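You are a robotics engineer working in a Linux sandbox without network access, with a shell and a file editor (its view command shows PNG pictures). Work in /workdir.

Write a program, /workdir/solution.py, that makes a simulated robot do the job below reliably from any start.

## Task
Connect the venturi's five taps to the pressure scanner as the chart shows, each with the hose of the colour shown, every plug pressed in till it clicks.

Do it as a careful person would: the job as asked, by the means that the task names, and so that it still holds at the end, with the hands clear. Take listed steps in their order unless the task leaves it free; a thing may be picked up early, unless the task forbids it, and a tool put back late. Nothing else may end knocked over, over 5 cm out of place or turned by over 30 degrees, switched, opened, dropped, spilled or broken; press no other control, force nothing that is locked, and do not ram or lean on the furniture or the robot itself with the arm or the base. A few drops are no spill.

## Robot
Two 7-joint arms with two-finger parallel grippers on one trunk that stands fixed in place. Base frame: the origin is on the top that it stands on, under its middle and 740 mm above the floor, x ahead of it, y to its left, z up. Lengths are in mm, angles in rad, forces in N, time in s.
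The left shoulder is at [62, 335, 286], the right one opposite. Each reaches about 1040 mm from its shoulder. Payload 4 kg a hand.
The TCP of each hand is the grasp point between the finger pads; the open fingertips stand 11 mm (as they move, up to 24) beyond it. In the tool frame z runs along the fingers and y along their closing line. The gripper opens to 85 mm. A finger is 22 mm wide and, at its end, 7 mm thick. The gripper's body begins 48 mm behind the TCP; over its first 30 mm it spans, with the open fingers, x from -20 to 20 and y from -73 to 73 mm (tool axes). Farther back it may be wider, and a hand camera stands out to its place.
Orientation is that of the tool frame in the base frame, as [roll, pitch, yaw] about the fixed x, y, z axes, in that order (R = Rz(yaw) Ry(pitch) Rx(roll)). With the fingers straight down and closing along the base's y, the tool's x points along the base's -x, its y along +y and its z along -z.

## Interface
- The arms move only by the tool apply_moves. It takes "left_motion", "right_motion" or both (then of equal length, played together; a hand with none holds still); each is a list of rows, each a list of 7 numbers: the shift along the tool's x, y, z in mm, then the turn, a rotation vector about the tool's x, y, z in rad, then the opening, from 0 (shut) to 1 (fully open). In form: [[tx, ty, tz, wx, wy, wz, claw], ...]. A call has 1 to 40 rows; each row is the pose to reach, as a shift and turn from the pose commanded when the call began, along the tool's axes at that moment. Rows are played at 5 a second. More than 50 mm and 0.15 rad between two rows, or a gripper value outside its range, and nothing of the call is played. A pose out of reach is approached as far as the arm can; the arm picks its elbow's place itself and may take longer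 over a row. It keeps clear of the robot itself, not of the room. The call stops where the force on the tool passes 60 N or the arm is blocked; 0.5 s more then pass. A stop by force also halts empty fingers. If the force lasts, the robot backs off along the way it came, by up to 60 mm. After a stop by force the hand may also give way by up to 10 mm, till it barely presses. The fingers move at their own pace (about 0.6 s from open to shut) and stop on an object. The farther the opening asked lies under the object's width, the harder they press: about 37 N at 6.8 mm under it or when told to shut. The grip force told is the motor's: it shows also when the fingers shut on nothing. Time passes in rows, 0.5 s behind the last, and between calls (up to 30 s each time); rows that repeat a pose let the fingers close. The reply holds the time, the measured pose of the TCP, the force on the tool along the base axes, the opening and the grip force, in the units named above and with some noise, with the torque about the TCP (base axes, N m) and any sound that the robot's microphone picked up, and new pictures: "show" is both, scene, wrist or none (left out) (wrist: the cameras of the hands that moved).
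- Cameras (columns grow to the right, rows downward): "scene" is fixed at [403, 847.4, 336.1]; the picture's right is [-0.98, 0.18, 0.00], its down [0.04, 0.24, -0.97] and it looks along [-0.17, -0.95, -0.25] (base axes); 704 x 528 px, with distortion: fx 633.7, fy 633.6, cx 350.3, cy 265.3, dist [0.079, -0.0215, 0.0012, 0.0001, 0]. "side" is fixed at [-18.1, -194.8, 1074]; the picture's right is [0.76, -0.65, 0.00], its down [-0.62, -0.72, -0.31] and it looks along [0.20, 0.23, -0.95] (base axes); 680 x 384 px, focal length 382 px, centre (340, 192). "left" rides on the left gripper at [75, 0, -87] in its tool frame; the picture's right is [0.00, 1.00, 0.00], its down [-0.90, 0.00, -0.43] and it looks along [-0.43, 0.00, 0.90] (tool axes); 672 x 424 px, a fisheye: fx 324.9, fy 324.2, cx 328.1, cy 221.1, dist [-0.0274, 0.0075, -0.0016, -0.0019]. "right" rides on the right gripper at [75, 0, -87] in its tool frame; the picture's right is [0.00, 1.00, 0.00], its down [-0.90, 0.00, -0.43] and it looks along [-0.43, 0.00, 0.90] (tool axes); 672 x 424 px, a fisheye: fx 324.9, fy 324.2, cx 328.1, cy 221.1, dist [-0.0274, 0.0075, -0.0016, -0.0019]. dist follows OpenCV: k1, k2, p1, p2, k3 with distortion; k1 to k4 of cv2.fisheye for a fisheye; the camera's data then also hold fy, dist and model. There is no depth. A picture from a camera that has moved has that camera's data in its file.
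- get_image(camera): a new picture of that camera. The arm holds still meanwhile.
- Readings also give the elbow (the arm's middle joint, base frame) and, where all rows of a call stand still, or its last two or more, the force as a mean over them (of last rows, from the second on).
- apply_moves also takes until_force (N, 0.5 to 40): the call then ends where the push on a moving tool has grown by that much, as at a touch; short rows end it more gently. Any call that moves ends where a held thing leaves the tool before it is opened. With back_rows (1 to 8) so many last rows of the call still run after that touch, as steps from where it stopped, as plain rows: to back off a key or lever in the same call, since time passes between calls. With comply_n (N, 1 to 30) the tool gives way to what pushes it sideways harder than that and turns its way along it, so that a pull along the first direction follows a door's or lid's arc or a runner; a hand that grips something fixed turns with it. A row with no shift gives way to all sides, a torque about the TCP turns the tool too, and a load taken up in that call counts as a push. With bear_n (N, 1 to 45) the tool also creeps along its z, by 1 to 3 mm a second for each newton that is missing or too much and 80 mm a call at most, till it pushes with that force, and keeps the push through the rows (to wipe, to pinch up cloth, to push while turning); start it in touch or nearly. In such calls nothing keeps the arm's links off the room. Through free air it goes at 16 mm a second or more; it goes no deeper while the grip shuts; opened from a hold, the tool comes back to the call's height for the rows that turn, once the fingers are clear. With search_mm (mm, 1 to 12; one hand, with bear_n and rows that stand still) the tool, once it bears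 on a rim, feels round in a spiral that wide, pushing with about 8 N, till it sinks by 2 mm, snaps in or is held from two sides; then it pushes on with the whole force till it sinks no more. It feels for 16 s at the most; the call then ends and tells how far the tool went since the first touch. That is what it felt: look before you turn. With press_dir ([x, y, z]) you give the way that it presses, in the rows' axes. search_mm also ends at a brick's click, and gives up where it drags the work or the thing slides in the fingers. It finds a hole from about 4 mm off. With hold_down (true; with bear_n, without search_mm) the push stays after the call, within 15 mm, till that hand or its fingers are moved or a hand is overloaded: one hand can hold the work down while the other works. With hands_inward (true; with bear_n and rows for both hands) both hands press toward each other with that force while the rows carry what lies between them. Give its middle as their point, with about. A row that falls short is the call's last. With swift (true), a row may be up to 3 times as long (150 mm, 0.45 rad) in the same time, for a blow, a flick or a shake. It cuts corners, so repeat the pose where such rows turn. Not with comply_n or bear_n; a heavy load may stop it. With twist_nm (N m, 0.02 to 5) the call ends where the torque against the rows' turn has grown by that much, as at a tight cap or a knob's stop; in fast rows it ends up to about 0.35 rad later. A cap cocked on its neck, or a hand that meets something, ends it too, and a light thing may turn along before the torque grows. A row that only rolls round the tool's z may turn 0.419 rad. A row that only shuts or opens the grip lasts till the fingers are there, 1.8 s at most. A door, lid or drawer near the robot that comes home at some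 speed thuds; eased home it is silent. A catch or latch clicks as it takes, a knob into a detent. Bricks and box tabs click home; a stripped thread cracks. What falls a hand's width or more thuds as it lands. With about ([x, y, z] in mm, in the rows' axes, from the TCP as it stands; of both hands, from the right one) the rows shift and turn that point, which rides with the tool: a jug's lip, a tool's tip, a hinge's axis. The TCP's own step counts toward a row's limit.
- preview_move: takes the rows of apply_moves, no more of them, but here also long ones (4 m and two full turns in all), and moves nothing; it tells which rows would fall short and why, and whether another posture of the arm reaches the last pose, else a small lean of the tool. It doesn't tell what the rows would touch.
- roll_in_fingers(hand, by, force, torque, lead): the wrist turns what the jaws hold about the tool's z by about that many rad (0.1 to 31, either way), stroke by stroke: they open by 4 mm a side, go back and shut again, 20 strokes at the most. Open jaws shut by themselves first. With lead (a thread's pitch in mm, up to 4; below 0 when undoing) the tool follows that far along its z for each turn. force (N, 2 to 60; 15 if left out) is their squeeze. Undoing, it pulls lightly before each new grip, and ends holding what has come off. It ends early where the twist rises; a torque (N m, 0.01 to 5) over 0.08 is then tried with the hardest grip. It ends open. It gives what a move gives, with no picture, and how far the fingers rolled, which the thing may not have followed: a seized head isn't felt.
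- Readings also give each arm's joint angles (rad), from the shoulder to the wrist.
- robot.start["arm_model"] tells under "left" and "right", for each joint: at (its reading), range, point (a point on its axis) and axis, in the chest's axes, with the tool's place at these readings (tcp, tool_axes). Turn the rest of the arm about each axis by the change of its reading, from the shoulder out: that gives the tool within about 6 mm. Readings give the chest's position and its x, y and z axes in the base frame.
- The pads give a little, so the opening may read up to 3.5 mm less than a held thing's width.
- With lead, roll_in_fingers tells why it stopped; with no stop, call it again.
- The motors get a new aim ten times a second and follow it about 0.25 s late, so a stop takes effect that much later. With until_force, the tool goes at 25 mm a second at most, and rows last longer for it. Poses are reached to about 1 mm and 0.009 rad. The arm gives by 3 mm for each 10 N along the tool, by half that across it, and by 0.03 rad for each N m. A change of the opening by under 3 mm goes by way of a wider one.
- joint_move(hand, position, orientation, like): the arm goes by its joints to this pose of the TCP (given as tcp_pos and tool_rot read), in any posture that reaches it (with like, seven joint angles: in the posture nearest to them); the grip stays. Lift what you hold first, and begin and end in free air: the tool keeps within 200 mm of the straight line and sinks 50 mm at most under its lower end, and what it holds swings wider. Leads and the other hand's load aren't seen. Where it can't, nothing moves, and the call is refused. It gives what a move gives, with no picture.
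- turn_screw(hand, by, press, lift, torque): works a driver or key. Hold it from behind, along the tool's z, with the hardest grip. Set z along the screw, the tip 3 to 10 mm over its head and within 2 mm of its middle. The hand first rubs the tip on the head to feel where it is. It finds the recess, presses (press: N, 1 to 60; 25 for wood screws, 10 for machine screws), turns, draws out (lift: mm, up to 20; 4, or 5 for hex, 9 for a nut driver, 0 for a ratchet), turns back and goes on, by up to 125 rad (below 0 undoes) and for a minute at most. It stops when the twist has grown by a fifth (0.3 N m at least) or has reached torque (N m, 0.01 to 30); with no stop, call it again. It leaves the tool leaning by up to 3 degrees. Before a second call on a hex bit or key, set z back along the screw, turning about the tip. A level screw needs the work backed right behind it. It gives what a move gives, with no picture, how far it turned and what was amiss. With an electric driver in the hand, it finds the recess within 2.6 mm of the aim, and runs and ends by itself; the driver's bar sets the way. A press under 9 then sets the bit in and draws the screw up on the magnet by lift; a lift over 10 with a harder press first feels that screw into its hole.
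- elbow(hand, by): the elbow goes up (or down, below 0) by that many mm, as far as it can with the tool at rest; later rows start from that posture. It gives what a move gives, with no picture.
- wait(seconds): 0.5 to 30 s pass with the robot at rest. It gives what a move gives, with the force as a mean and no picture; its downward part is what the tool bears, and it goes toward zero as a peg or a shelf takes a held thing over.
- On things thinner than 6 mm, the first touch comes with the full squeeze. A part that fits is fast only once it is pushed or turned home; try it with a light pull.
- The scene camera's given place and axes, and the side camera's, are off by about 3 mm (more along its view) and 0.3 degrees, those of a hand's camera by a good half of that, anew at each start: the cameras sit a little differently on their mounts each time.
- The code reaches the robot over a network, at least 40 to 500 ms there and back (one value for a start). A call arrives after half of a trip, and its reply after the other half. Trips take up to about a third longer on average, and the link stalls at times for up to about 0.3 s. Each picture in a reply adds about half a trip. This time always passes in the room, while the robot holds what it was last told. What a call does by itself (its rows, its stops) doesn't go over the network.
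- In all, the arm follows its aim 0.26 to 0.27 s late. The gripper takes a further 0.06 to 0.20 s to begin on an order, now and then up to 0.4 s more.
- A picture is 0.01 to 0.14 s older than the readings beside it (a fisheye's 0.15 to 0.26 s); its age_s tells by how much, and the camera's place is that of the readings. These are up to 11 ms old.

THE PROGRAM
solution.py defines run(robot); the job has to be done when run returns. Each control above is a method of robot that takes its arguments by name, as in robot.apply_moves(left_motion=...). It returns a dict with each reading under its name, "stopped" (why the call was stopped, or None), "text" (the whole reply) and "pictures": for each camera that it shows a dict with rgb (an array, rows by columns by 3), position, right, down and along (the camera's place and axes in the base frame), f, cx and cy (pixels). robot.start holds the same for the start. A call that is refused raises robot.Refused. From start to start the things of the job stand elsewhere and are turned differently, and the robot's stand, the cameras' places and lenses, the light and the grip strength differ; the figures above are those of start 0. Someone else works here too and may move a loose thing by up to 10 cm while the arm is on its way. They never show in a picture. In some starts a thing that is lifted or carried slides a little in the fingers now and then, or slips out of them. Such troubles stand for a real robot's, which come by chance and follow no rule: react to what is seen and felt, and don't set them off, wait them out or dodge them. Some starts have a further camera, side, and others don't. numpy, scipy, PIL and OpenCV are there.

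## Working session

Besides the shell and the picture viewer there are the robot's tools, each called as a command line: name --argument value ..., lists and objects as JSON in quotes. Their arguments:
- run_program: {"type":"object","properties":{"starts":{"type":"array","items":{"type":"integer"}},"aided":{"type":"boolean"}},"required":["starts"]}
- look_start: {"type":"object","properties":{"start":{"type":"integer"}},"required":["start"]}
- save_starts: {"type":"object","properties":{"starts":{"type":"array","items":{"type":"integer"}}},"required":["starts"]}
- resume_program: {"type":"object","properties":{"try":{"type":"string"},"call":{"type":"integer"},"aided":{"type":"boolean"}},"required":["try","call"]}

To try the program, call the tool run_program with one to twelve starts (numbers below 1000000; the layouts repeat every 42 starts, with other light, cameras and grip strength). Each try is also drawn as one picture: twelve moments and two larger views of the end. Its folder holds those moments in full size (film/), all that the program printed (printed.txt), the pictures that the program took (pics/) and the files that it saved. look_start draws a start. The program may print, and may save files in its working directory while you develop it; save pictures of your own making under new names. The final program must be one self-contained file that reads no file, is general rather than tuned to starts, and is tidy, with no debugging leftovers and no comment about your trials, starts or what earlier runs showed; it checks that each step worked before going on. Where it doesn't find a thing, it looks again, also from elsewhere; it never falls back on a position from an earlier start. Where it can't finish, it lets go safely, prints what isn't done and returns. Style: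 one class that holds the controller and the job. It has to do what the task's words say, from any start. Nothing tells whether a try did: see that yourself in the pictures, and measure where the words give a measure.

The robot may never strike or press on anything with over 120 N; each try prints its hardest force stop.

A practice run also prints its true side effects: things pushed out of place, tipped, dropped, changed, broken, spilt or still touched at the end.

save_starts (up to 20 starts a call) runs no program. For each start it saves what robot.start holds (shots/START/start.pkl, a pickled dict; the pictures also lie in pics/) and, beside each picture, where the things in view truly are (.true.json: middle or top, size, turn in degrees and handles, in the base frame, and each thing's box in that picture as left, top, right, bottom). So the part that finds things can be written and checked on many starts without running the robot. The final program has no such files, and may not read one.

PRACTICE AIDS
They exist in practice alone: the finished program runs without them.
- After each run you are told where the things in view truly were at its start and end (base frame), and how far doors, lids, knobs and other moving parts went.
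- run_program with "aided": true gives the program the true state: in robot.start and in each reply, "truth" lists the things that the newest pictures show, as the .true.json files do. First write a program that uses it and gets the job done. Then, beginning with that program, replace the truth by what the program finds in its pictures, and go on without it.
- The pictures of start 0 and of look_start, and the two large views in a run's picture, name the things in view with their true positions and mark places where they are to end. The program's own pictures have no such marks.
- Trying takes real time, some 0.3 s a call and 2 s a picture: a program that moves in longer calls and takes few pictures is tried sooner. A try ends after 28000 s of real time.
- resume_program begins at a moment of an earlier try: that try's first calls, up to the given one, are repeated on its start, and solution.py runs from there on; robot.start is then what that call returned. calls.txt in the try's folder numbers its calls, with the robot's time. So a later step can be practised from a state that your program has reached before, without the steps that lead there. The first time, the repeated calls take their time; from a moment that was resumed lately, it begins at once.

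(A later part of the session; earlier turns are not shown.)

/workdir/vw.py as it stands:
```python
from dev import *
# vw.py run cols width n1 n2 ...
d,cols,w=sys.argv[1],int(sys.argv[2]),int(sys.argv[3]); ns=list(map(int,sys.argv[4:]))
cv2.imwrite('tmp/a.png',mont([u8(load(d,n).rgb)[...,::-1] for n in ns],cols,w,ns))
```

run_program --starts '[212,213,219,222,229,233,113,115,255,254,275,264]'

```text
start 212: the program ran to its end; ended at 936 s after 433 calls; force stops 0; side effects: none; picture: runs/037_start212/film.png
truly, at the start (base frame, mm): red pressure hose middle [202.0, -36.0, 5.0]; red hose plug middle [102.0, 27.0, 8.0], turned -109.0 degrees; red hose plug middle [319.0, -50.0, 9.0], turned -110.0 degrees; yellow pressure hose middle [245.0, -285.0, 4.0]; yellow hose plug middle [132.0, -256.0, 8.0], turned -91.0 degrees; yellow hose plug middle [360.0, -261.0, 8.0], turned -91.0 degrees; green pressure hose middle [288.0, -44.0, 4.0]; green hose plug middle [183.0, 8.0, 8.0], turned -103.0 degrees; green hose plug middle [405.0, -43.0, 8.0], turned -103.0 degrees; blue pressure hose middle [334.0, -202.0, 4.0]; blue hose plug middle [221.0, -168.0, 8.0], turned -94.0 degrees; blue hose plug middle [449.0, -182.0, 8.0], turned -94.0 degrees; white pressure hose middle [293.0, -91.0, 6.0]; white hose plug middle [198.0, -29.0, 9.0], turned -112.0 degrees; white hose plug middle [407.0, -88.0, 8.0], turned -99.0 degrees; hose chart middle [559.0, 262.0, 133.0], turned -84.0 degrees
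truly, at the end (base frame, mm): red pressure hose middle [307.0, 270.0, 107.0]; red hose plug middle [255.0, 320.0, 57.0], turned -46.0 degrees; red hose plug middle [375.0, 265.0, 55.0], turned -146.0 degrees; yellow pressure hose middle [324.0, 220.0, 111.0]; yellow hose plug middle [255.0, 265.0, 57.0], turned -40.0 degrees; yellow hose plug middle [375.0, 155.0, 55.0], turned 130.0 degrees; green pressure hose middle [303.0, 274.0, 107.0]; green hose plug middle [375.0, 320.0, 55.0], turned -150.0 degrees; green hose plug middle [255.0, 210.0, 57.0], turned 142.0 degrees; blue pressure hose middle [305.0, 111.0, 114.0]; blue hose plug middle [255.0, 155.0, 57.0], turned -83.0 degrees; blue hose plug middle [375.0, 100.0, 55.0], turned 161.0 degrees; white pressure hose middle [309.0, 166.0, 108.0]; white hose plug middle [255.0, 101.0, 57.0], turned 137.0 degrees; white hose plug middle [375.0, 210.0, 55.0], turned 61.0 degrees; cell thumb nut middle [375.0, 665.0, 8.0], turned -90.0 degrees

start 213: the program ran to its end; ended at 1002 s after 394 calls; force stops 0; side effects: none; picture: runs/037_start213/film.png
truly, at the start (base frame, mm): red pressure hose middle [430.0, -46.0, 4.0]; red hose plug middle [325.0, 8.0, 8.0], turned -104.0 degrees; red hose plug middle [547.0, -47.0, 8.0], turned -104.0 degrees; yellow pressure hose middle [226.0, -288.0, 4.0]; yellow hose plug middle [122.0, -234.0, 8.0], turned -104.0 degrees; yellow hose plug middle [343.0, -291.0, 8.0], turned -104.0 degrees; green pressure hose middle [357.0, -59.0, 8.0]; green hose plug middle [244.0, -26.0, 8.0], turned -93.0 degrees; green hose plug middle [473.0, -40.0, 8.0], turned -95.0 degrees; blue pressure hose middle [311.0, -250.0, 4.0]; blue hose plug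 middle [195.0, -232.0, 8.0], turned -86.0 degrees; blue hose plug middle [423.0, -214.0, 8.0], turned -86.0 degrees; white pressure hose middle [378.0, -134.0, 4.0]; white hose plug middle [261.0, -120.0, 8.0], turned -83.0 degrees; white hose plug middle [488.0, -94.0, 8.0], turned -83.0 degrees; hose chart middle [594.0, 228.0, 133.0], turned -91.0 degrees
truly, at the end (base frame, mm): red pressure hose middle [308.0, 286.0, 122.0]; red hose plug middle [255.0, 320.0, 57.0], turned 155.0 degrees; red hose plug middle [375.0, 265.0, 55.0], turned -62.0 degrees; yellow pressure hose middle [320.0, 216.0, 109.0]; yellow hose plug middle [255.0, 265.0, 57.0], turned -36.0 degrees; yellow hose plug middle [375.0, 155.0, 55.0], turned 146.0 degrees; green pressure hose middle [327.0, 256.0, 110.0]; green hose plug middle [255.0, 210.0, 57.0], turned 30.0 degrees; green hose plug middle [375.0, 320.0, 55.0], turned -46.0 degrees; blue pressure hose middle [304.0, 107.0, 112.0]; blue hose plug middle [255.0, 155.0, 57.0], turned -89.0 degrees; blue hose plug middle [375.0, 100.0, 55.0], turned -179.0 degrees; white pressure hose middle [299.0, 168.0, 98.0]; white hose plug middle [375.0, 210.0, 55.0], turned 179.0 degrees; white hose plug middle [255.0, 100.0, 57.0], turned 142.0 degrees; cell thumb nut middle [310.0, 665.0, 8.0], turned -90.0 degrees

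start 219: the program ran to its end; ended at 834 s after 372 calls; force stops 0; side effects: none; picture: runs/037_start219/film.png
truly, at the start (base frame, mm): red pressure hose middle [375.0, -227.0, 4.0]; red hose plug middle [260.0, -230.0, 8.0], turned -76.0 degrees; red hose plug middle [482.0, -176.0, 8.0], turned -77.0 degrees; yellow pressure hose middle [305.0, -370.0, 4.0]; yellow hose plug middle [189.0, -388.0, 8.0], turned -68.0 degrees; yellow hose plug middle [401.0, -304.0, 8.0], turned -68.0 degrees; green pressure hose middle [209.0, -50.0, 4.0]; green hose plug middle [98.0, -12.0, 8.0], turned -95.0 degrees; green hose plug middle [325.0, -34.0, 8.0], turned -95.0 degrees; blue pressure hose middle [288.0, -283.0, 4.0]; blue hose plug middle [175.0, -251.0, 8.0], turned -92.0 degrees; blue hose plug middle [403.0, -261.0, 8.0], turned -92.0 degrees; white pressure hose middle [265.0, -184.0, 4.0]; white hose plug middle [151.0, -157.0, 8.0], turned -90.0 degrees; white hose plug middle [379.0, -157.0, 8.0], turned -90.0 degrees; hose chart middle [563.0, 198.0, 133.0], turned -94.0 degrees
truly, at the end (base frame, mm): red pressure hose middle [311.0, 223.0, 106.0]; red hose plug middle [255.0, 270.0, 57.0], turned -53.0 degrees; red hose plug middle [375.0, 215.0, 55.0], turned -150.0 degrees; yellow pressure hose middle [329.0, 173.0, 108.0]; yellow hose plug middle [375.0, 106.0, 55.0], turned -1.0 degrees; yellow hose plug middle [255.0, 215.0, 57.0], turned 58.0 degrees; green pressure hose middle [317.0, 213.0, 113.0]; green hose plug middle [375.0, 270.0, 55.0], turned -57.0 degrees; green hose plug middle [255.0, 160.0, 57.0], turned 146.0 degrees; blue pressure hose middle [306.0, 61.0, 112.0]; blue hose plug middle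 [255.0, 105.0, 57.0], turned -93.0 degrees; blue hose plug middle [375.0, 50.0, 55.0], turned 146.0 degrees; white pressure hose middle [323.0, 88.0, 104.0]; white hose plug middle [255.0, 50.0, 57.0], turned -105.0 degrees; white hose plug middle [375.0, 160.0, 55.0], turned -94.0 degrees; cell thumb nut middle [310.0, 615.0, 8.0], turned -90.0 degrees

start 222: the program ran to its end; ended at 784 s after 363 calls; force stops 0; side effects: none; picture: runs/037_start222/film.png
truly, at the start (base frame, mm): red pressure hose middle [344.0, -188.0, 4.0]; red hose plug middle [229.0, -164.0, 8.0], turned -89.0 degrees; red hose plug middle [457.0, -158.0, 8.0], turned -89.0 degrees; yellow pressure hose middle [320.0, -267.0, 4.0]; yellow hose plug middle [204.0, -251.0, 8.0], turned -85.0 degrees; yellow hose plug middle [431.0, -230.0, 8.0], turned -85.0 degrees; green pressure hose middle [210.0, -11.0, 4.0]; green hose plug middle [99.0, 26.0, 8.0], turned -95.0 degrees; green hose plug middle [326.0, 6.0, 8.0], turned -95.0 degrees; blue pressure hose middle [213.0, -220.0, 4.0]; blue hose plug middle [105.0, -183.0, 8.0], turned -102.0 degrees; blue hose plug middle [328.0, -228.0, 8.0], turned -102.0 degrees; white pressure hose middle [285.0, -70.0, 5.0]; white hose plug middle [186.0, -9.0, 8.0], turned -110.0 degrees; white hose plug middle [401.0, -75.0, 8.0], turned -105.0 degrees; hose chart middle [537.0, 98.0, 133.0], turned -91.0 degrees
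truly, at the end (base frame, mm): red pressure hose middle [281.0, 308.0, 88.0]; red hose plug middle [325.0, 265.0, 55.0], turned 32.0 degrees; red hose plug middle [205.0, 320.0, 57.0], turned 3.0 degrees; yellow pressure hose middle [265.0, 221.0, 101.0]; yellow hose plug middle [325.0, 155.0, 55.0], turned 135.0 degrees; yellow hose plug middle [205.0, 265.0, 57.0], turned 148.0 degrees; green pressure hose middle [269.0, 261.0, 104.0]; green hose plug middle [204.0, 210.0, 57.0], turned 24.0 degrees; green hose plug middle [325.0, 320.0, 55.0], turned -135.0 degrees; blue pressure hose middle [271.0, 116.0, 113.0]; blue hose plug middle [205.0, 155.0, 57.0], turned -88.0 degrees; blue hose plug middle [325.0, 100.0, 55.0], turned 179.0 degrees; white pressure hose middle [249.0, 168.0, 94.0]; white hose plug middle [325.0, 210.0, 55.0], turned 167.0 degrees; white hose plug middle [205.0, 100.0, 57.0], turned 156.0 degrees; cell thumb nut middle [325.0, 665.0, 8.0], turned -90.0 degrees

start 229: the program ran to its end; ended at 798 s after 346 calls; force stops 0; side effects: none; picture: runs/037_start229/film.png
truly, at the start (base frame, mm): red pressure hose middle [201.0, -159.0, 7.0]; red hose plug middle [84.0, -170.0, 8.0], turned -71.0 degrees; red hose plug middle [301.0, -98.0, 8.0], turned -72.0 degrees; yellow pressure hose middle [306.0, -345.0, 4.0]; yellow hose plug middle [190.0, -356.0, 8.0], turned -72.0 degrees; yellow hose plug middle [406.0, -284.0, 8.0], turned -72.0 degrees; green pressure hose middle [319.0, -99.0, 4.0]; green hose plug middle [202.0, -98.0, 8.0], turned -78.0 degrees; green hose plug middle [424.0, -47.0, 8.0], turned -77.0 degrees; blue pressure hose middle [338.0, -249.0, 4.0]; blue hose plug middle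 [222.0, -230.0, 8.0], turned -86.0 degrees; blue hose plug middle [449.0, -215.0, 8.0], turned -86.0 degrees; white pressure hose middle [217.0, -120.0, 4.0]; white hose plug middle [138.0, -29.0, 8.0], turned -122.0 degrees; white hose plug middle [317.0, -187.0, 8.0], turned -142.0 degrees; hose chart middle [558.0, 134.0, 133.0], turned -91.0 degrees
truly, at the end (base frame, mm): red pressure hose middle [306.0, 219.0, 103.0]; red hose plug middle [255.0, 270.0, 57.0], turned -55.0 degrees; red hose plug middle [375.0, 215.0, 55.0], turned -151.0 degrees; yellow pressure hose middle [328.0, 175.0, 107.0]; yellow hose plug middle [375.0, 106.0, 55.0], turned 13.0 degrees; yellow hose plug middle [255.0, 215.0, 57.0], turned 79.0 degrees; green pressure hose middle [304.0, 227.0, 106.0]; green hose plug middle [375.0, 270.0, 55.0], turned 167.0 degrees; green hose plug middle [255.0, 160.0, 57.0], turned 74.0 degrees; blue pressure hose middle [305.0, 61.0, 111.0]; blue hose plug middle [255.0, 105.0, 57.0], turned -92.0 degrees; blue hose plug middle [375.0, 50.0, 55.0], turned 145.0 degrees; white pressure hose middle [298.0, 112.0, 101.0]; white hose plug middle [375.0, 159.0, 55.0], turned 162.0 degrees; white hose plug middle [255.0, 50.0, 57.0], turned -141.0 degrees; cell thumb nut middle [310.0, 615.0, 8.0], turned -90.0 degrees

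start 233: the program ran to its end; ended at 951 s after 417 calls; force stops 0; side effects: none; picture: runs/037_start233/film.png
truly, at the start (base frame, mm): red pressure hose middle [424.0, -98.0, 4.0]; red hose plug middle [335.0, -21.0, 8.0], turned -117.0 degrees; red hose plug middle [537.0, -126.0, 8.0], turned -117.0 degrees; yellow pressure hose middle [257.0, -340.0, 4.0]; yellow hose plug middle [144.0, -313.0, 8.0], turned -90.0 degrees; yellow hose plug middle [372.0, -314.0, 8.0], turned -90.0 degrees; green pressure hose middle [228.0, -87.0, 4.0]; green hose plug middle [115.0, -55.0, 8.0], turned -93.0 degrees; green hose plug middle [343.0, -65.0, 8.0], turned -93.0 degrees; blue pressure hose middle [331.0, -262.0, 4.0]; blue hose plug middle [213.0, -267.0, 8.0], turned -74.0 degrees; blue hose plug middle [433.0, -206.0, 8.0], turned -74.0 degrees; white pressure hose middle [188.0, -192.0, 4.0]; white hose plug middle [79.0, -151.0, 8.0], turned -97.0 degrees; white hose plug middle [305.0, -179.0, 8.0], turned -97.0 degrees; hose chart middle [576.0, 142.0, 133.0], turned -96.0 degrees
truly, at the end (base frame, mm): red pressure hose middle [311.0, 217.0, 103.0]; red hose plug middle [375.0, 215.0, 55.0], turned -136.0 degrees; red hose plug middle [255.0, 270.0, 57.0], turned -30.0 degrees; yellow pressure hose middle [327.0, 173.0, 107.0]; yellow hose plug middle [375.0, 105.0, 55.0], turned 19.0 degrees; yellow hose plug middle [255.0, 215.0, 57.0], turned 84.0 degrees; green pressure hose middle [323.0, 201.0, 110.0]; green hose plug middle [255.0, 160.0, 57.0], turned -72.0 degrees; green hose plug middle [375.0, 270.0, 55.0], turned -104.0 degrees; blue pressure hose middle [318.0, 103.0, 107.0]; blue hose plug middle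 [375.0, 50.0, 55.0], turned 120.0 degrees; blue hose plug middle [255.0, 105.0, 57.0], turned 118.0 degrees; white pressure hose middle [324.0, 91.0, 104.0]; white hose plug middle [255.0, 50.0, 57.0], turned -45.0 degrees; white hose plug middle [375.0, 160.0, 55.0], turned -119.0 degrees; cell thumb nut middle [310.0, 615.0, 8.0], turned -90.0 degrees

start 113: the program ran to its end; ended at 843 s after 398 calls; force stops 0; side effects: none; picture: runs/037_start113/film.png
truly, at the start (base frame, mm): red pressure hose middle [322.0, -180.0, 4.0]; red hose plug middle [205.0, -165.0, 8.0], turned -84.0 degrees; red hose plug middle [432.0, -140.0, 8.0], turned -84.0 degrees; yellow pressure hose middle [164.0, -284.0, 4.0]; yellow hose plug middle [76.0, -208.0, 8.0], turned -118.0 degrees; yellow hose plug middle [278.0, -314.0, 8.0], turned -118.0 degrees; green pressure hose middle [175.0, 28.0, 4.0]; green hose plug middle [74.0, 87.0, 8.0], turned -107.0 degrees; green hose plug middle [292.0, 20.0, 8.0], turned -107.0 degrees; blue pressure hose middle [160.0, -228.0, 4.0]; blue hose plug middle [69.0, -155.0, 8.0], turned -115.0 degrees; blue hose plug middle [274.0, -253.0, 8.0], turned -115.0 degrees; white pressure hose middle [362.0, -79.0, 4.0]; white hose plug middle [256.0, -29.0, 8.0], turned -102.0 degrees; white hose plug middle [479.0, -77.0, 8.0], turned -102.0 degrees; venturi logbook middle [578.0, -290.0, 7.0], turned -177.0 degrees
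truly, at the end (base frame, mm): red pressure hose middle [281.0, 314.0, 94.0]; red hose plug middle [325.0, 265.0, 55.0], turned 33.0 degrees; red hose plug middle [205.0, 320.0, 57.0], turned 14.0 degrees; yellow pressure hose middle [277.0, 223.0, 101.0]; yellow hose plug middle [325.0, 155.0, 55.0], turned 84.0 degrees; yellow hose plug middle [205.0, 265.0, 57.0], turned 58.0 degrees; green pressure hose middle [271.0, 261.0, 104.0]; green hose plug middle [205.0, 210.0, 57.0], turned -4.0 degrees; green hose plug middle [325.0, 320.0, 55.0], turned -155.0 degrees; blue pressure hose middle [256.0, 103.0, 108.0]; blue hose plug middle [204.0, 155.0, 57.0], turned -60.0 degrees; blue hose plug middle [325.0, 100.0, 55.0], turned -117.0 degrees; white pressure hose middle [248.0, 166.0, 94.0]; white hose plug middle [325.0, 210.0, 55.0], turned 162.0 degrees; white hose plug middle [205.0, 100.0, 57.0], turned 163.0 degrees; hose chart middle [519.0, 302.0, 133.0], turned -93.0 degrees

start 115: the program ran to its end; ended at 802 s after 348 calls; force stops 0; side effects: none; picture: runs/037_start115/film.png
truly, at the start (base frame, mm): red pressure hose middle [206.0, -245.0, 4.0]; red hose plug middle [106.0, -186.0, 8.0], turned -108.0 degrees; red hose plug middle [322.0, -249.0, 9.0], turned -105.0 degrees; yellow pressure hose middle [335.0, -370.0, 4.0]; yellow hose plug middle [219.0, -389.0, 8.0], turned -68.0 degrees; yellow hose plug middle [430.0, -303.0, 8.0], turned -68.0 degrees; green pressure hose middle [213.0, -93.0, 4.0]; green hose plug middle [108.0, -40.0, 8.0], turned -103.0 degrees; green hose plug middle [330.0, -92.0, 8.0], turned -103.0 degrees; blue pressure hose middle [334.0, -244.0, 6.0]; blue hose plug middle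 [221.0, -234.0, 9.0], turned -85.0 degrees; blue hose plug middle [428.0, -182.0, 8.0], turned -67.0 degrees; white pressure hose middle [382.0, -183.0, 4.0]; white hose plug middle [271.0, -174.0, 8.0], turned -83.0 degrees; white hose plug middle [498.0, -146.0, 8.0], turned -83.0 degrees; hose chart middle [577.0, 99.0, 133.0], turned -89.0 degrees
truly, at the end (base frame, mm): red pressure hose middle [306.0, 220.0, 103.0]; red hose plug middle [255.0, 270.0, 57.0], turned -53.0 degrees; red hose plug middle [375.0, 215.0, 55.0], turned -149.0 degrees; yellow pressure hose middle [329.0, 174.0, 106.0]; yellow hose plug middle [375.0, 105.0, 55.0], turned 37.0 degrees; yellow hose plug middle [255.0, 215.0, 57.0], turned 42.0 degrees; green pressure hose middle [323.0, 201.0, 108.0]; green hose plug middle [255.0, 160.0, 57.0], turned -75.0 degrees; green hose plug middle [375.0, 270.0, 55.0], turned -104.0 degrees; blue pressure hose middle [304.0, 60.0, 111.0]; blue hose plug middle [254.0, 105.0, 57.0], turned -91.0 degrees; blue hose plug middle [375.0, 50.0, 55.0], turned 158.0 degrees; white pressure hose middle [302.0, 118.0, 105.0]; white hose plug middle [375.0, 160.0, 55.0], turned 150.0 degrees; white hose plug middle [255.0, 50.0, 57.0], turned 135.0 degrees; cell thumb nut middle [310.0, 685.0, 8.0], turned -90.0 degrees

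start 255: the program ran to its end; ended at 906 s after 406 calls; force stops 0; side effects: none; picture: runs/037_start255/film.png
truly, at the start (base frame, mm): red pressure hose middle [430.0, -46.0, 4.0]; red hose plug middle [325.0, 8.0, 8.0], turned -104.0 degrees; red hose plug middle [547.0, -48.0, 8.0], turned -104.0 degrees; yellow pressure hose middle [226.0, -288.0, 4.0]; yellow hose plug middle [122.0, -234.0, 8.0], turned -104.0 degrees; yellow hose plug middle [343.0, -291.0, 8.0], turned -104.0 degrees; green pressure hose middle [357.0, -59.0, 8.0]; green hose plug middle [244.0, -26.0, 8.0], turned -93.0 degrees; green hose plug middle [473.0, -40.0, 8.0], turned -95.0 degrees; blue pressure hose middle [311.0, -250.0, 4.0]; blue hose plug middle [195.0, -232.0, 8.0], turned -86.0 degrees; blue hose plug middle [423.0, -214.0, 8.0], turned -86.0 degrees; white pressure hose middle [378.0, -134.0, 4.0]; white hose plug middle [261.0, -121.0, 8.0], turned -83.0 degrees; white hose plug middle [488.0, -94.0, 8.0], turned -83.0 degrees; venturi logbook middle [628.0, -290.0, 7.0], turned -177.0 degrees
truly, at the end (base frame, mm): red pressure hose middle [309.0, 288.0, 121.0]; red hose plug middle [255.0, 320.0, 58.0], turned 165.0 degrees; red hose plug middle [375.0, 265.0, 55.0], turned -40.0 degrees; yellow pressure hose middle [314.0, 209.0, 110.0]; yellow hose plug middle [255.0, 265.0, 57.0], turned -39.0 degrees; yellow hose plug middle [375.0, 155.0, 55.0], turned 155.0 degrees; green pressure hose middle [321.0, 253.0, 112.0]; green hose plug middle [375.0, 320.0, 55.0], turned -122.0 degrees; green hose plug middle [255.0, 210.0, 57.0], turned -50.0 degrees; blue pressure hose middle [305.0, 107.0, 111.0]; blue hose plug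 middle [255.0, 155.0, 57.0], turned -93.0 degrees; blue hose plug middle [375.0, 100.0, 55.0], turned 177.0 degrees; white pressure hose middle [299.0, 168.0, 99.0]; white hose plug middle [375.0, 210.0, 55.0], turned 177.0 degrees; white hose plug middle [255.0, 100.0, 57.0], turned 143.0 degrees; cell thumb nut middle [375.0, 665.0, 8.0], turned -90.0 degrees

start 254: the program ran to its end; ended at 753 s after 348 calls; force stops 0; side effects: none; picture: runs/037_start254/film.png
truly, at the start (base frame, mm): red pressure hose middle [202.0, -36.0, 5.0]; red hose plug middle [102.0, 27.0, 8.0], turned -109.0 degrees; red hose plug middle [319.0, -50.0, 9.0], turned -110.0 degrees; yellow pressure hose middle [245.0, -285.0, 4.0]; yellow hose plug middle [132.0, -256.0, 8.0], turned -91.0 degrees; yellow hose plug middle [360.0, -261.0, 8.0], turned -91.0 degrees; green pressure hose middle [288.0, -44.0, 4.0]; green hose plug middle [183.0, 8.0, 8.0], turned -103.0 degrees; green hose plug middle [405.0, -44.0, 8.0], turned -103.0 degrees; blue pressure hose middle [334.0, -202.0, 4.0]; blue hose plug middle [221.0, -168.0, 8.0], turned -94.0 degrees; blue hose plug middle [449.0, -182.0, 8.0], turned -94.0 degrees; white pressure hose middle [293.0, -91.0, 6.0]; white hose plug middle [198.0, -29.0, 9.0], turned -112.0 degrees; white hose plug middle [407.0, -88.0, 8.0], turned -99.0 degrees; venturi logbook middle [628.0, -290.0, 7.0], turned -177.0 degrees
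truly, at the end (base frame, mm): red pressure hose middle [309.0, 272.0, 109.0]; red hose plug middle [255.0, 320.0, 57.0], turned -43.0 degrees; red hose plug middle [375.0, 265.0, 55.0], turned -149.0 degrees; yellow pressure hose middle [321.0, 214.0, 111.0]; yellow hose plug middle [255.0, 265.0, 57.0], turned -36.0 degrees; yellow hose plug middle [375.0, 155.0, 55.0], turned 129.0 degrees; green pressure hose middle [324.0, 258.0, 110.0]; green hose plug middle [255.0, 210.0, 57.0], turned 35.0 degrees; green hose plug middle [375.0, 320.0, 55.0], turned -18.0 degrees; blue pressure hose middle [304.0, 111.0, 115.0]; blue hose plug middle [255.0, 155.0, 57.0], turned -82.0 degrees; blue hose plug middle [375.0, 100.0, 55.0], turned 157.0 degrees; white pressure hose middle [309.0, 162.0, 113.0]; white hose plug middle [255.0, 99.0, 57.0], turned 46.0 degrees; white hose plug middle [375.0, 210.0, 55.0], turned -130.0 degrees; cell thumb nut middle [310.0, 665.0, 8.0], turned -90.0 degrees

start 275: the program ran to its end; ended at 971 s after 387 calls; force stops 0; side effects: none; picture: runs/037_start275/film.png
truly, at the start (base frame, mm): red pressure hose middle [424.0, -98.0, 4.0]; red hose plug middle [335.0, -21.0, 8.0], turned -117.0 degrees; red hose plug middle [537.0, -126.0, 8.0], turned -117.0 degrees; yellow pressure hose middle [257.0, -340.0, 4.0]; yellow hose plug middle [144.0, -313.0, 8.0], turned -90.0 degrees; yellow hose plug middle [372.0, -314.0, 8.0], turned -90.0 degrees; green pressure hose middle [228.0, -87.0, 4.0]; green hose plug middle [115.0, -55.0, 8.0], turned -93.0 degrees; green hose plug middle [343.0, -65.0, 8.0], turned -93.0 degrees; blue pressure hose middle [331.0, -262.0, 4.0]; blue hose plug middle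 [213.0, -267.0, 8.0], turned -74.0 degrees; blue hose plug middle [433.0, -206.0, 8.0], turned -74.0 degrees; white pressure hose middle [188.0, -192.0, 4.0]; white hose plug middle [79.0, -151.0, 8.0], turned -97.0 degrees; white hose plug middle [305.0, -179.0, 8.0], turned -97.0 degrees; hose chart middle [576.0, 142.0, 133.0], turned -96.0 degrees
truly, at the end (base frame, mm): red pressure hose middle [312.0, 252.0, 117.0]; red hose plug middle [255.0, 270.0, 57.0], turned -89.0 degrees; red hose plug middle [375.0, 215.0, 55.0], turned 127.0 degrees; yellow pressure hose middle [329.0, 174.0, 105.0]; yellow hose plug middle [375.0, 105.0, 55.0], turned 33.0 degrees; yellow hose plug middle [255.0, 215.0, 57.0], turned 59.0 degrees; green pressure hose middle [325.0, 201.0, 108.0]; green hose plug middle [255.0, 160.0, 57.0], turned -73.0 degrees; green hose plug middle [375.0, 270.0, 55.0], turned -105.0 degrees; blue pressure hose middle [304.0, 59.0, 111.0]; blue hose plug middle [255.0, 105.0, 57.0], turned -88.0 degrees; blue hose plug middle [375.0, 50.0, 55.0], turned 161.0 degrees; white pressure hose middle [324.0, 91.0, 104.0]; white hose plug middle [255.0, 50.0, 57.0], turned -44.0 degrees; white hose plug middle [375.0, 160.0, 55.0], turned -123.0 degrees; yellow wedge baffle middle [242.0, 591.0, 5.0], turned -160.0 degrees

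start 264: the program ran to its end; ended at 798 s after 369 calls; force stops 0; side effects: none; picture: runs/037_start264/film.png
truly, at the start (base frame, mm): red pressure hose middle [344.0, -188.0, 4.0]; red hose plug middle [229.0, -164.0, 8.0], turned -89.0 degrees; red hose plug middle [457.0, -158.0, 8.0], turned -89.0 degrees; yellow pressure hose middle [320.0, -267.0, 4.0]; yellow hose plug middle [204.0, -251.0, 8.0], turned -85.0 degrees; yellow hose plug middle [431.0, -230.0, 8.0], turned -85.0 degrees; green pressure hose middle [210.0, -11.0, 4.0]; green hose plug middle [99.0, 26.0, 8.0], turned -95.0 degrees; green hose plug middle [326.0, 6.0, 8.0], turned -95.0 degrees; blue pressure hose middle [213.0, -220.0, 4.0]; blue hose plug middle [105.0, -183.0, 8.0], turned -102.0 degrees; blue hose plug middle [328.0, -228.0, 8.0], turned -102.0 degrees; white pressure hose middle [285.0, -70.0, 5.0]; white hose plug middle [186.0, -9.0, 8.0], turned -110.0 degrees; white hose plug middle [401.0, -75.0, 8.0], turned -105.0 degrees; hose chart middle [537.0, 98.0, 133.0], turned -91.0 degrees
truly, at the end (base frame, mm): red pressure hose middle [280.0, 314.0, 92.0]; red hose plug middle [325.0, 265.0, 55.0], turned 44.0 degrees; red hose plug middle [205.0, 320.0, 57.0], turned 22.0 degrees; yellow pressure hose middle [266.0, 222.0, 103.0]; yellow hose plug middle [325.0, 155.0, 55.0], turned 122.0 degrees; yellow hose plug middle [205.0, 265.0, 57.0], turned 148.0 degrees; green pressure hose middle [269.0, 263.0, 106.0]; green hose plug middle [204.0, 210.0, 57.0], turned 4.0 degrees; green hose plug middle [325.0, 320.0, 55.0], turned -152.0 degrees; blue pressure hose middle [268.0, 116.0, 115.0]; blue hose plug middle [205.0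, 155.0, 57.0], turned -92.0 degrees; blue hose plug middle [325.0, 100.0, 55.0], turned -174.0 degrees; white pressure hose middle [264.0, 155.0, 100.0]; white hose plug middle [205.0, 100.0, 57.0], turned 31.0 degrees; white hose plug middle [325.0, 210.0, 55.0], turned -137.0 degrees; yellow wedge baffle middle [192.0, 641.0, 5.0], turned -160.0 degrees
```

```bash
cd /workdir; cat > sm.sh <<'E'
#!/bin/bash
for d in runs/$1_start*; do echo "== $d: $(grep -c snap $d/log.txt) snaps, $(grep -c 'pop' $d/log.txt) pops, $(grep -c thud $d/log.txt) thuds, $(grep -c '>> set_down' $d/log.txt) setdowns, tube rows $(grep -c "apply . \[.* w[2-8]\.[0-9] " $d/log.txt), draws $(grep -c plan_draw $d/log.txt)"; grep -n "Setback\|REFUSED" $d/log.txt | cut -c1-200; done
python3 - $1 <<'F'
import re,glob,sys
for f in sorted(glob.glob(f'/workdir/runs/{sys.argv[1]}_start*/log.txt')):
    ctx='';out=[]
    for l in open(f):
        if l.startswith('>>'): ctx=l.split()[1]
        for m in re.finditer(r'F\[([^\]]*)\]',l):
            n=sum(float(x)**2 for x in m.group(1).split())**.5
            if n>(20 if ctx in('press_in',) else 8): out.append(f'{ctx}{l.split()[0]}:{n:.0f}')
    if out: print(f[18:26],out)
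F
E
chmod +x sm.sh; ./sm.sh 037
```

```text
== runs/037_start113: 10 snaps, 0 pops, 0 thuds, 0 setdowns, tube rows 4, draws 0
== runs/037_start115: 10 snaps, 0 pops, 0 thuds, 0 setdowns, tube rows 0, draws 0
== runs/037_start212: 10 snaps, 0 pops, 0 thuds, 1 setdowns, tube rows 7, draws 0
125:Setback: the hose no longer lies free where it was seen
145:Setback: the fingers missed the hose
== runs/037_start213: 10 snaps, 0 pops, 0 thuds, 0 setdowns, tube rows 4, draws 0
== runs/037_start219: 10 snaps, 0 pops, 0 thuds, 0 setdowns, tube rows 4, draws 0
335:REFUSED joint_move it found no way there; nothing moved [0.133, 0.342, -0.332, 1.681, -0.948, 0.796, -0.909] [0.013, 0.341, -0.72, 1.725, -1.464, -0.25, -0.817] [-0.522, 0.024, 0.082, 1.6, -0.007,
== runs/037_start222: 10 snaps, 0 pops, 0 thuds, 0 setdowns, tube rows 0, draws 0
== runs/037_start229: 10 snaps, 0 pops, 0 thuds, 0 setdowns, tube rows 0, draws 1
== runs/037_start233: 10 snaps, 0 pops, 0 thuds, 1 setdowns, tube rows 6, draws 0
166:Setback: the fingers missed the hanging plug
193:Setback: no clear way for the right arm
== runs/037_start254: 10 snaps, 0 pops, 0 thuds, 0 setdowns, tube rows 0, draws 0
== runs/037_start255: 10 snaps, 0 pops, 0 thuds, 0 setdowns, tube rows 4, draws 0
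122:Setback: the plug in the left hand did not click
== runs/037_start264: 10 snaps, 0 pops, 0 thuds, 0 setdowns, tube rows 0, draws 0
== runs/037_start275: 10 snaps, 0 pops, 0 thuds, 0 setdowns, tube rows 7, draws 0
172:Setback: the fingers missed the hanging plug
510:Setback: no clear way for the right arm
start115 ['press_in#325:23']
start254 ['press_in#267:21']
```

```bash
cd /workdir && cat > lg.sh <<'E'
#!/bin/bash
sed -n "$2,$3p" runs/$1/log.txt | sed 's/plan_pick .* -> /plan_pick -> /; s/\(plug_near\|hanging_plug\|held_plug\|lying_plugs\) .*n=\([0-9]*\)}.* -> /\1 \2 -> /; s/ q\[.*//; s/  */ /g' | grep -v "wait\|plan_carry" | cut -c1-${4:-200}
E
chmod +x lg.sh; ./lg.sh 037_start212 108 175 | grep -v joint; echo =======; ./lg.sh 037_start233 112 196 | grep -v joint
```

```text
#88 187s apply l [408.1 306.5 250.5] F[-1. 1. -0.] w85.2 r [224.8 289.8 248.8] F[-0. -1. -0.] w85.0 
 = read_chart [{hand=left n=95}] -> [[463. 253. 0.] 5.50 {red:[0 1] yellow:[1 3] green:[2 0] blue:[3 4] white:[4 2]}] (0.5s)
 = rate_grips x -> [0.8, 0.0, 1.3, 5.8, 1.3, 0.7, 2.1, 5.3]
>> pick [white]
 = lying_plugs 99 -> [{centre=[193.95 -8.81 7.94] axis=[-0.96 0.28 -0.01] score=0.69} {centre=[405.7 -58.65 7.94] axis=[ 0.98 -0.21 -0. ] score=0.69}] (0.4s)
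 = plan_pick -> {hold={centre=[354.68 -20.24 7.97] axis=[ 0.1 -1. 0. ] behind=67 index=11 cost=7.71 crossed=False opening=30.00} hand=right grip={centre=[-0. 0. 17.] axis=[-1. 0. 0.]} lean=[0. 0. 1.] 
 = plug_near 101 -> {centre=[406.34 -58.44 7.43] axis=[ 0.97 -0.23 -0.01] score=0.69} (0.1s)
Setback: the hose no longer lies free where it was seen
>> withdraw []
#102 225s apply r [353.3 -21.1 250.8] F[1. 0. 0.] w85.0 
>> pick [white]
 = lying_plugs 106 -> [{centre=[193.92 -9.47 7.95] axis=[-0.96 0.28 -0.01] score=0.69} {centre=[405.76 -59.26 7.94] axis=[ 0.98 -0.19 -0. ] score=0.69}] (0.5s)
 = plan_pick -> {hold={centre=[405.76 -59.26 7.94] axis=[ 0.98 -0.19 -0. ] behind=0 index=0 cost=13.31 crossed=False opening=25.00} hand=left grip={centre=[-0.63 0. 25.05] axis=[0.67 0. 0.74]} lean=[0
 = plug_near 111 -> {centre=[405.16 -59.41 7.41] axis=[ 0.98 -0.19 -0.01] score=0.75} (0.1s)
#112 246s apply l [387.5 -56.1 84.6] F[-0. 1. 1.] w85.2 
 = plug_near 113 -> {centre=[405.63 -59.15 6.67] axis=[ 0.98 -0.21 0.01] score=0.76} (0.1s)
#114 248s apply l [388.4 -54.7 49. ] F[-1. 1. 1.] w24.6 
#115 250s apply l [387.5 -56.4 39.9] F[-1. 1. 1.] w25.2 {'until_force': 8} STOP stopped in row 6 (left hand): the force on the tool changed by as much as was asked; the commanded pose now lies on the 
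#116 251s apply l [387.9 -56.2 40. ] F[-1. -1. 1.] w25.2 
#117 253s apply l [387.6 -56.1 99.9] F[ 1. 1. -0.] w24.7 
Setback: the fingers missed the hose
>> withdraw []
#118 255s apply l [387.5 -55.3 250.5] F[0. 0. 0.] w24.7 
#119 257s apply l [387.4 -55.3 250.1] F[ 0. 0. -0.] w85.3 
>> pick [white]
 = lying_plugs 124 -> [{centre=[193.95 -8.66 7.94] axis=[-0.96 0.28 -0.01] score=0.73} {centre=[405.54 -59.45 7.95] axis=[ 0.98 -0.21 -0. ] score=0.68}] (0.4s)
 = plan_pick -> {hold={centre=[354.6 -20.92 7.96] axis=[ 0.08 -1. 0. ] behind=67 index=11 cost=11.75 crossed=False opening=30.00} hand=right grip={centre=[-0. 0. 17.] axis=[-1. 0. 0.]} lean=[0. 0. 1.]
 = lying_plugs 127 -> [{centre=[405.07 -59.43 7.92] axis=[ 0.98 -0.2 -0.01] score=0.78} {centre=[193.55 -8.66 7.94] axis=[-0.96 0.27 -0.01] score=0.67}] (0.4s)
 = plan_pick -> {hold={centre=[334.94 1.64 8.09] axis=[ 0.66 -0.75 0. ] behind=97 index=19 cost=11.00 crossed=False opening=30.00} hand=right grip={centre=[-0. 0. 17.] axis=[-1. 0. 0.]} lean=[0. 0. 1.
 = plug_near 129 -> {centre=[406.49 -59.39 7.48] axis=[ 0.97 -0.24 -0.03] score=0.69} (0.1s)
#130 278s apply r [336.7 0.5 84.1] F[ 0. -0. 0.] w85.0 
 = plug_near 131 -> {centre=[407.27 -60.62 7.22] axis=[ 0.97 -0.24 -0.02] score=0.60} (0.1s)
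#132 281s apply r [336.1 0.1 49.6] F[ 0. 0. -1.] w30.0 
#133 283s apply r [336.3 -0.5 24.7] F[-0. 0. 1.] w30.0 {'until_force': 8} 
#134 284s apply r [336.2 -0.6 24.6] F[-0. -0. -0.] w4.0 
#135 289s apply r [336.4 -0.9 304.3] F[-1. 1. 0.] w4.0 
>> set_down [right]
#137 304s apply r [ 319.4 -180.1 40.9] F[-0. 0. 0.] w4.0 {'until_force': 6} 
#138 306s apply r [ 319.5 -180. 40.9] F[-0. -1. 0.] w40.1 
>> withdraw []
#139 309s apply r [ 319.4 -179.9 251. ] F[ 0. 1. -1.] w40.1 
#140 310s apply r [ 319.5 -179.9 251. ] F[ 0. -1. -0.] w85.4 
>> pick [white]
=======
>> pick [red]
 = lying_plugs 94 -> [{centre=[340.85 -23.8 7.96] axis=[-0.88 0.47 -0. ] score=0.89} {centre=[ 532.66 -123.6 7.97] axis=[ 0.9 -0.45 -0. ] score=0.50}] (0.3s)
 = plan_pick -> {hold={centre=[382.74 -72.24 7.97] axis=[-0.74 0.67 0. ] behind=67 index=12 cost=7.50 crossed=False opening=30.00} hand=left grip={centre=[-0. 0. 17.] axis=[-1. 0. 0.]} lean=[0. 0. 1.]
 = lying_plugs 97 -> [{centre=[ 531.37 -123.34 7.95] axis=[ 0.89 -0.46 -0. ] score=0.92} {centre=[340.06 -23.48 7.95] axis=[-0.89 0.46 -0. ] score=0.90}] (0.3s)
 = plan_pick -> {hold={centre=[ 467.59 -116.97 7.99] axis=[0.95 0.31 0. ] behind=67 index=10 cost=4.50 crossed=False opening=30.00} hand=left grip={centre=[-0. 0. 17.] axis=[-1. 0. 0.]} lean=[0. 0. 1.
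 = plug_near 104 -> {centre=[ 532.94 -123.82 7.81] axis=[ 0.89 -0.46 -0. ] score=0.92} (0.1s)
#105 243s apply l [ 468.4 -118.3 84.6] F[-0. -0. 0.] w84.6 
 = plug_near 106 -> {centre=[ 532.45 -124.15 7.5 ] axis=[ 0.89 -0.46 0. ] score=0.87} (0.1s)
#107 245s apply l [ 467.3 -117.5 48.7] F[-0. 0. -0.] w30.5 
#108 247s apply l [ 468.5 -116.8 23.7] F[ 0. 0. -0.] w30.5 {'until_force': 8} 
#109 249s apply l [ 468.6 -116.9 24.1] F[1. 0. 1.] w4.3 
#110 253s apply l [ 468.3 -117.9 304.6] F[ 1. -0. -1.] w4.3 
>> take_other_end [red left]
 = plan_meeting [red left {centre=[-66.96 -0.45 16.63] axis=[-1. 0. -0.]} {centre=[ 74.91 0. 134.74] axis=[0. 0. 1.]}] -> {cost=0.81 socket={left:[255.22 270.16 49.87] right:[375.16 214.9 48.19]} lean
 = hanging_plug 117 -> {centre=[ 358.47 -146.76 145.34] axis=[-0.39 -0.14 -0.91] score=0.94} (0.3s)
 = hanging_plug 119 -> {centre=[ 358.29 -147.01 145.48] axis=[-0.39 -0.14 -0.91] score=0.95} (0.3s)
#120 274s apply l [ 374.2 -117.3 349.7] F[ 0. -0. -0.] w4.3 
 = hanging_plug 121 -> {centre=[ 325.31 -139.44 180.84] axis=[-0.43 -0.12 -0.9 ] score=0.94} (0.2s)
#122 277s apply r [ 283.6 -109.8 214.3] F[ 0. -1. -1.] w85.2 
 = hanging_plug 123 -> {centre=[ 331.11 -139.9 180.64] axis=[-0.38 -0.13 -0.92] score=0.92} (0.1s)
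 = hanging_plug 125 -> {centre=[ 329.87 -138.18 180.09] axis=[-0.39 -0.12 -0.91] score=0.92} (0.2s)
#126 280s apply r [ 325.9 -132.4 199. ] F[-0. -1. 1.] w85.2 
 = hanging_plug 127 -> {centre=[ 357.74 -155.66 181.54] axis=[-0.23 -0.23 -0.95] score=0.79} (0.1s)
 = hanging_plug 129 -> {centre=[ 350.79 -145.09 178.79] axis=[-0.29 -0.16 -0.94] score=0.92} (0.1s)
 = hanging_plug 131 -> {centre=[ 348.7 -148.58 179.22] axis=[-0.32 -0.18 -0.93] score=0.91} (0.1s)
 = hanging_plug 133 -> {centre=[ 347.31 -148.13 178.86] axis=[-0.33 -0.18 -0.93] score=0.93} (0.1s)
#134 285s apply r [ 342.7 -142.5 197.3] F[-1. -0. -1.] w85.2 
#135 287s apply r [ 343.2 -142.2 197.5] F[ 0. 0. -0.] w0.0 
 = held_plug 136 -> None (0.1s)
#137 289s apply r [ 342.8 -142.2 197.4] F[-1. 0. -1.] w84.8 
#138 291s apply r [266.9 -95.4 225.4] F[-1. -0. 1.] w84.8 
Setback: the fingers missed the hanging plug
>> withdraw []
#139 292s apply l [ 374.6 -118.2 380.3] F[-0. 0. -1.] w4.3 r [267.5 -94.7 249.3] F[-0. -0. 0.] w84.8 
>> take_other_end [red left]
 = plan_meeting [red left {centre=[-66.96 -0.45 16.63] axis=[-1. 0. -0.]} {centre=[ 74.91 0. 134.74] axis=[0. 0. 1.]}] -> {cost=1.11 socket={left:[255.22 270.16 49.87] right:[375.16 214.9 48.19]} lean
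 = hanging_plug 153 -> {centre=[ 364.56 -154.31 140.23] axis=[-0.36 0.01 -0.93] score=0.95} (0.3s)
 = hanging_plug 155 -> {centre=[ 364.27 -154.19 140.47] axis=[-0.37 0.01 -0.93] score=0.94} (0.3s)
 = plan_meeting [red left {centre=[-66.96 -0.45 16.63] axis=[-1. 0. -0.]} {centre=[ 38.65 -6.95 174.16] axis=[ 0.37 -0.07 0.93]}] -> {cost=6.59 socket={left:[255.22 270.16 49.87] right:[375.16 214.9 4
Setback: no clear way for the right arm
>> withdraw []
#161 411s apply l [ 366. -125. 380.3] F[-1. 1. 0.] w4.3 
>> set_down [left]
```

```bash
cd /workdir && ./lg.sh 037_start233 183 194; echo ======; ./lg.sh 037_start275 122 172 | grep -v joint; echo =====;  ./lg.sh 037_start275 496 520; echo =====; ./lg.sh 037_start255 96 124 | grep -v joint; python3 vw.py 037_start233 3 620 121 125 127 129 133 136
```

```text
#152 357s joint r [235.5 -71.6 231.5] F[-1. 0. 0.] w84.8
 = hanging_plug 153 -> {centre=[ 364.56 -154.31 140.23] axis=[-0.36 0.01 -0.93] score=0.95} (0.3s)
 = hanging_plug 155 -> {centre=[ 364.27 -154.19 140.47] axis=[-0.37 0.01 -0.93] score=0.94} (0.3s)
 = plan_meeting [red left {centre=[-66.96 -0.45 16.63] axis=[-1. 0. -0.]} {centre=[ 38.65 -6.95 174.16] axis=[ 0.37 -0.07 0.93]}] -> {cost=6.59 socket={left:[255.22 270.16 49.87] right:[375.16 214.9 4
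#156 369s joint r [171.6 -92.4 305.6] F[ 0. 0. -0.] w84.8
#157 372s joint r [ 185.5 -240.6 382.6] F[ 0. -0. -0.] w84.8
#158 375s joint r [ 134.4 -238.4 442. ] F[-0. 1. 0.] w84.8
#159 378s joint r [ 329.9 -511.7 379.2] F[-1. -0. -1.] w84.8
#160 380s joint l [ 366.3 -125.2 354.3] F[ 2. 0. -1.] w4.3
Setback: no clear way for the right arm
>> withdraw []
======
 = plan_pick -> {hold={centre=[381.95 -72. 7.95] axis=[-0.74 0.67 0. ] behind=67 index=12 cost=7.50 crossed=False opening=30.00} hand=left grip={centre=[-0. 0. 17.] axis=[-1. 0. 0.]} lean=[0. 0. 1.] c
 = lying_plugs 101 -> [{centre=[ 532.57 -122.81 7.97] axis=[ 0.89 -0.46 -0. ] score=0.90} {centre=[340.37 -23.39 7.95] axis=[-0.89 0.45 -0. ] score=0.89}] (0.3s)
 = plan_pick -> {hold={centre=[ 468.78 -116.47 7.98] axis=[0.95 0.31 0. ] behind=67 index=10 cost=4.50 crossed=False opening=30.00} hand=left grip={centre=[-0. 0. 17.] axis=[-1. 0. 0.]} lean=[0. 0. 1.
 = plug_near 108 -> {centre=[ 532.46 -123.34 7.66] axis=[ 0.89 -0.46 -0. ] score=0.92} (0.1s)
#109 287s apply l [ 469.1 -116.9 85. ] F[ 1. 0. -0.] w84.8 
 = plug_near 110 -> {centre=[ 532.44 -123.43 7.41] axis=[ 0.89 -0.46 0. ] score=0.88} (0.1s)
#111 289s apply l [ 468.3 -116.6 48.8] F[-1. 0. -0.] w29.8 
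#112 292s apply l [ 468.8 -116.1 23.6] F[-0. -1. 0.] w29.9 {'until_force': 8} 
#113 294s apply l [ 468.6 -116.2 24.3] F[0. 0. 2.] w4.2 
#114 298s apply l [ 467.8 -117.2 303.7] F[-0. -0. -0.] w4.2 
>> take_other_end [red left]
 = plan_meeting [red left {centre=[-66.93 -0.72 16.92] axis=[-1. -0. -0.]} {centre=[ 74.92 0. 134.8 ] axis=[0. 0. 1.]}] -> {cost=0.81 socket={left:[254.84 269.95 50.31] right:[374.88 215.04 48.54]} le
 = hanging_plug 121 -> {centre=[ 355.85 -142.98 147.6 ] axis=[-0.4 -0.13 -0.91] score=0.92} (0.3s)
 = hanging_plug 123 -> {centre=[ 355.65 -143.2 147.2 ] axis=[-0.42 -0.12 -0.9 ] score=0.92} (0.3s)
 = plan_meeting [red left {centre=[-66.93 -0.72 16.92] axis=[-1. -0. -0.]} {centre=[ 49.95 -8.59 168. ] axis=[ 0.43 -0.03 0.9 ]}] -> {cost=5.70 socket={left:[254.84 269.95 50.31] right:[374.88 215.04 
 = hanging_plug 132 -> {centre=[ 325.81 -139.71 180.76] axis=[-0.14 -0.41 -0.9 ] score=0.94} (0.3s)
#133 353s apply l [352. -93.1 346.7] F[ 1. 0. -0.] w4.2 
 = hanging_plug 134 -> {centre=[ 330.45 -142.25 179.9 ] axis=[-0.15 -0.42 -0.89] score=0.93} (0.2s)
#135 356s apply r [ 363.9 -180.6 213. ] F[-0. -1. 0.] w84.8 
 = hanging_plug 136 -> {centre=[ 331.35 -141.02 179.94] axis=[-0.15 -0.4 -0.9 ] score=0.93} (0.1s)
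#137 358s apply r [ 337.2 -144.3 201.5] F[-1. -1. 0.] w84.8 
 = hanging_plug 138 -> {centre=[ 331.94 -141.25 180.64] axis=[-0.15 -0.4 -0.91] score=0.92} (0.2s)
#139 360s apply r [ 338.1 -144.2 201.2] F[0. 0. 0.] w84.8 
#140 363s apply r [ 338.1 -144.3 201.7] F[1. 0. 1.] w3.6 
 = held_plug 141 -> {centre=[ 5.73 2.76 37.11] axis=[0.5 0.11 0.86] score=0.62} (0.2s)
#142 366s apply r [ 338.1 -144.3 201.4] F[ 0. -0. 0.] w85.1 
#143 368s apply r [ 391.4 -217.9 226.5] F[1. 1. 0.] w85.1 
Setback: the fingers missed the hanging plug
=====
#376 912s apply l [373.7 41.7 82.7] F[ 1. -2. 0.] w15.7 {'until_force': 15} STOP stopped in row 19 (left hand): the force on the tool changed by as much as was asked; the commanded pose now lies on th
 = height_of [left] -> -0.50 (0.0s)
 = press_in [blue left] -> True (0.2s)
>> leave_plug [blue right]
#377 913s apply r [237.2 105. 80.4] F[-1. -0. -1.] w30.1 
#378 918s apply r [192.4 105.6 141. ] F[ 0. -1. 0.] w30.1 {'until_force': 5} 
>> leave_plug [blue left]
#379 920s apply l [373.4 42.8 82.5] F[-0. 0. 0.] w29.5 
#380 925s apply l [367.6 -2.1 142.5] F[-0. 0. -0.] w29.5 {'until_force': 5} 
>> withdraw []
#381 927s apply l [366.3 -3.7 248.5] F[-0. 1. -0.] w29.5 r [191.8 103.9 248.8] F[ 0. -0. 0.] w30.1 
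#382 929s apply l [366.3 -3.7 248.8] F[ 0. -0. 0.] w85.4 r [191.8 103.9 248.4] F[-0. -1. 1.] w85.0 
>> check_plugs []
>> plugged_sockets []
Setback: no clear way for the right arm
>> withdraw []
#383 959s joint l [452.8 292.1 325. ] F[-1. 0. 0.] w85.4
#384 962s joint l [329.8 511.5 379.9] F[ 0. -0. -0.] w85.4
#385 965s joint r [ 394.7 -113.9 285.3] F[-0. 0. -0.] w85.0
#386 968s joint r [ 413.2 -345. 325.4] F[0. 0. 0.] w85.0
#387 971s joint r [ 329.5 -511.7 380.5] F[1. 0. 0.] w85.0
All five hoses are connected.
END ['white', 'red', 'yellow', 'green', 'blue'] 10 971.1 2072
=====
 = hanging_plug 89 -> {centre=[293.33 -44.82 181.28] axis=[ 0.39 -0.32 -0.87] score=0.93} (0.1s)
 = hanging_plug 91 -> {centre=[295.89 -41.74 180.75] axis=[ 0.4 -0.29 -0.87] score=0.91} (0.1s)
 = hanging_plug 93 -> {centre=[293.59 -45.66 181.8 ] axis=[ 0.39 -0.32 -0.86] score=0.93} (0.1s)
 = hanging_plug 95 -> {centre=[294.38 -44.02 181.44] axis=[ 0.39 -0.31 -0.87] score=0.94} (0.1s)
#96 198s apply l [294.6 -35.8 200.2] F[ 0. -0. -0.] w85.1 
#97 201s apply l [294.7 -35.7 200.1] F[ 0. 0. -1.] w15.5 
 = held_plug 98 -> {centre=[ 6.21 0.54 30.23] axis=[0.5 0.01 0.87] score=0.88} (0.2s)
 = held_plug 99 -> {centre=[ 3.2 1.12 25.94] axis=[0.68 0.2 0.71] score=0.81} (0.2s)
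>> plug_in [red]
#100 207s apply l [382.8 269.3 207.4] F[-1. -0. -0.] w15.5 r [244.8 308.2 200.7] F[ 0. -0. -0.] w16.9 
#101 209s apply l [383.5 269.5 120.4] F[-1. -0. -0.] w15.5 r [245.2 308.6 113.9] F[ 1. -1. -0.] w16.9 
>> press_in [red left]
 = held_plug 102 -> {centre=[ 6.02 0.56 30.59] axis=[0.5 0.01 0.86] score=0.92} (0.2s)
 = press_in [red left] -> False (0.2s)
#103 211s apply l [383.6 269.7 206.7] F[-0. -0. 0.] w15.5 r [243.2 308.5 200.9] F[0. 0. 0.] w16.9 
#104 217s apply l [295.1 -34.8 200.2] F[-0. -0. -0.] w15.5 r [231.5 20. 308.3] F[ 0. 0. -0.] w16.9 
>> let_go [left]
#105 219s apply l [294.9 -34.6 200. ] F[-0. -0. 0.] w85.3 
#106 220s apply l [342.1 -40.3 240.5] F[ 0. 1. -0.] w85.3 
Setback: the plug in the left hand did not click
>> withdraw []
#107 222s apply l [341.7 -40.1 249.8] F[ 0. 0. -0.] w85.3 r [232. 22.1 380.3] F[-0. -0. -0.] w16.9 
```

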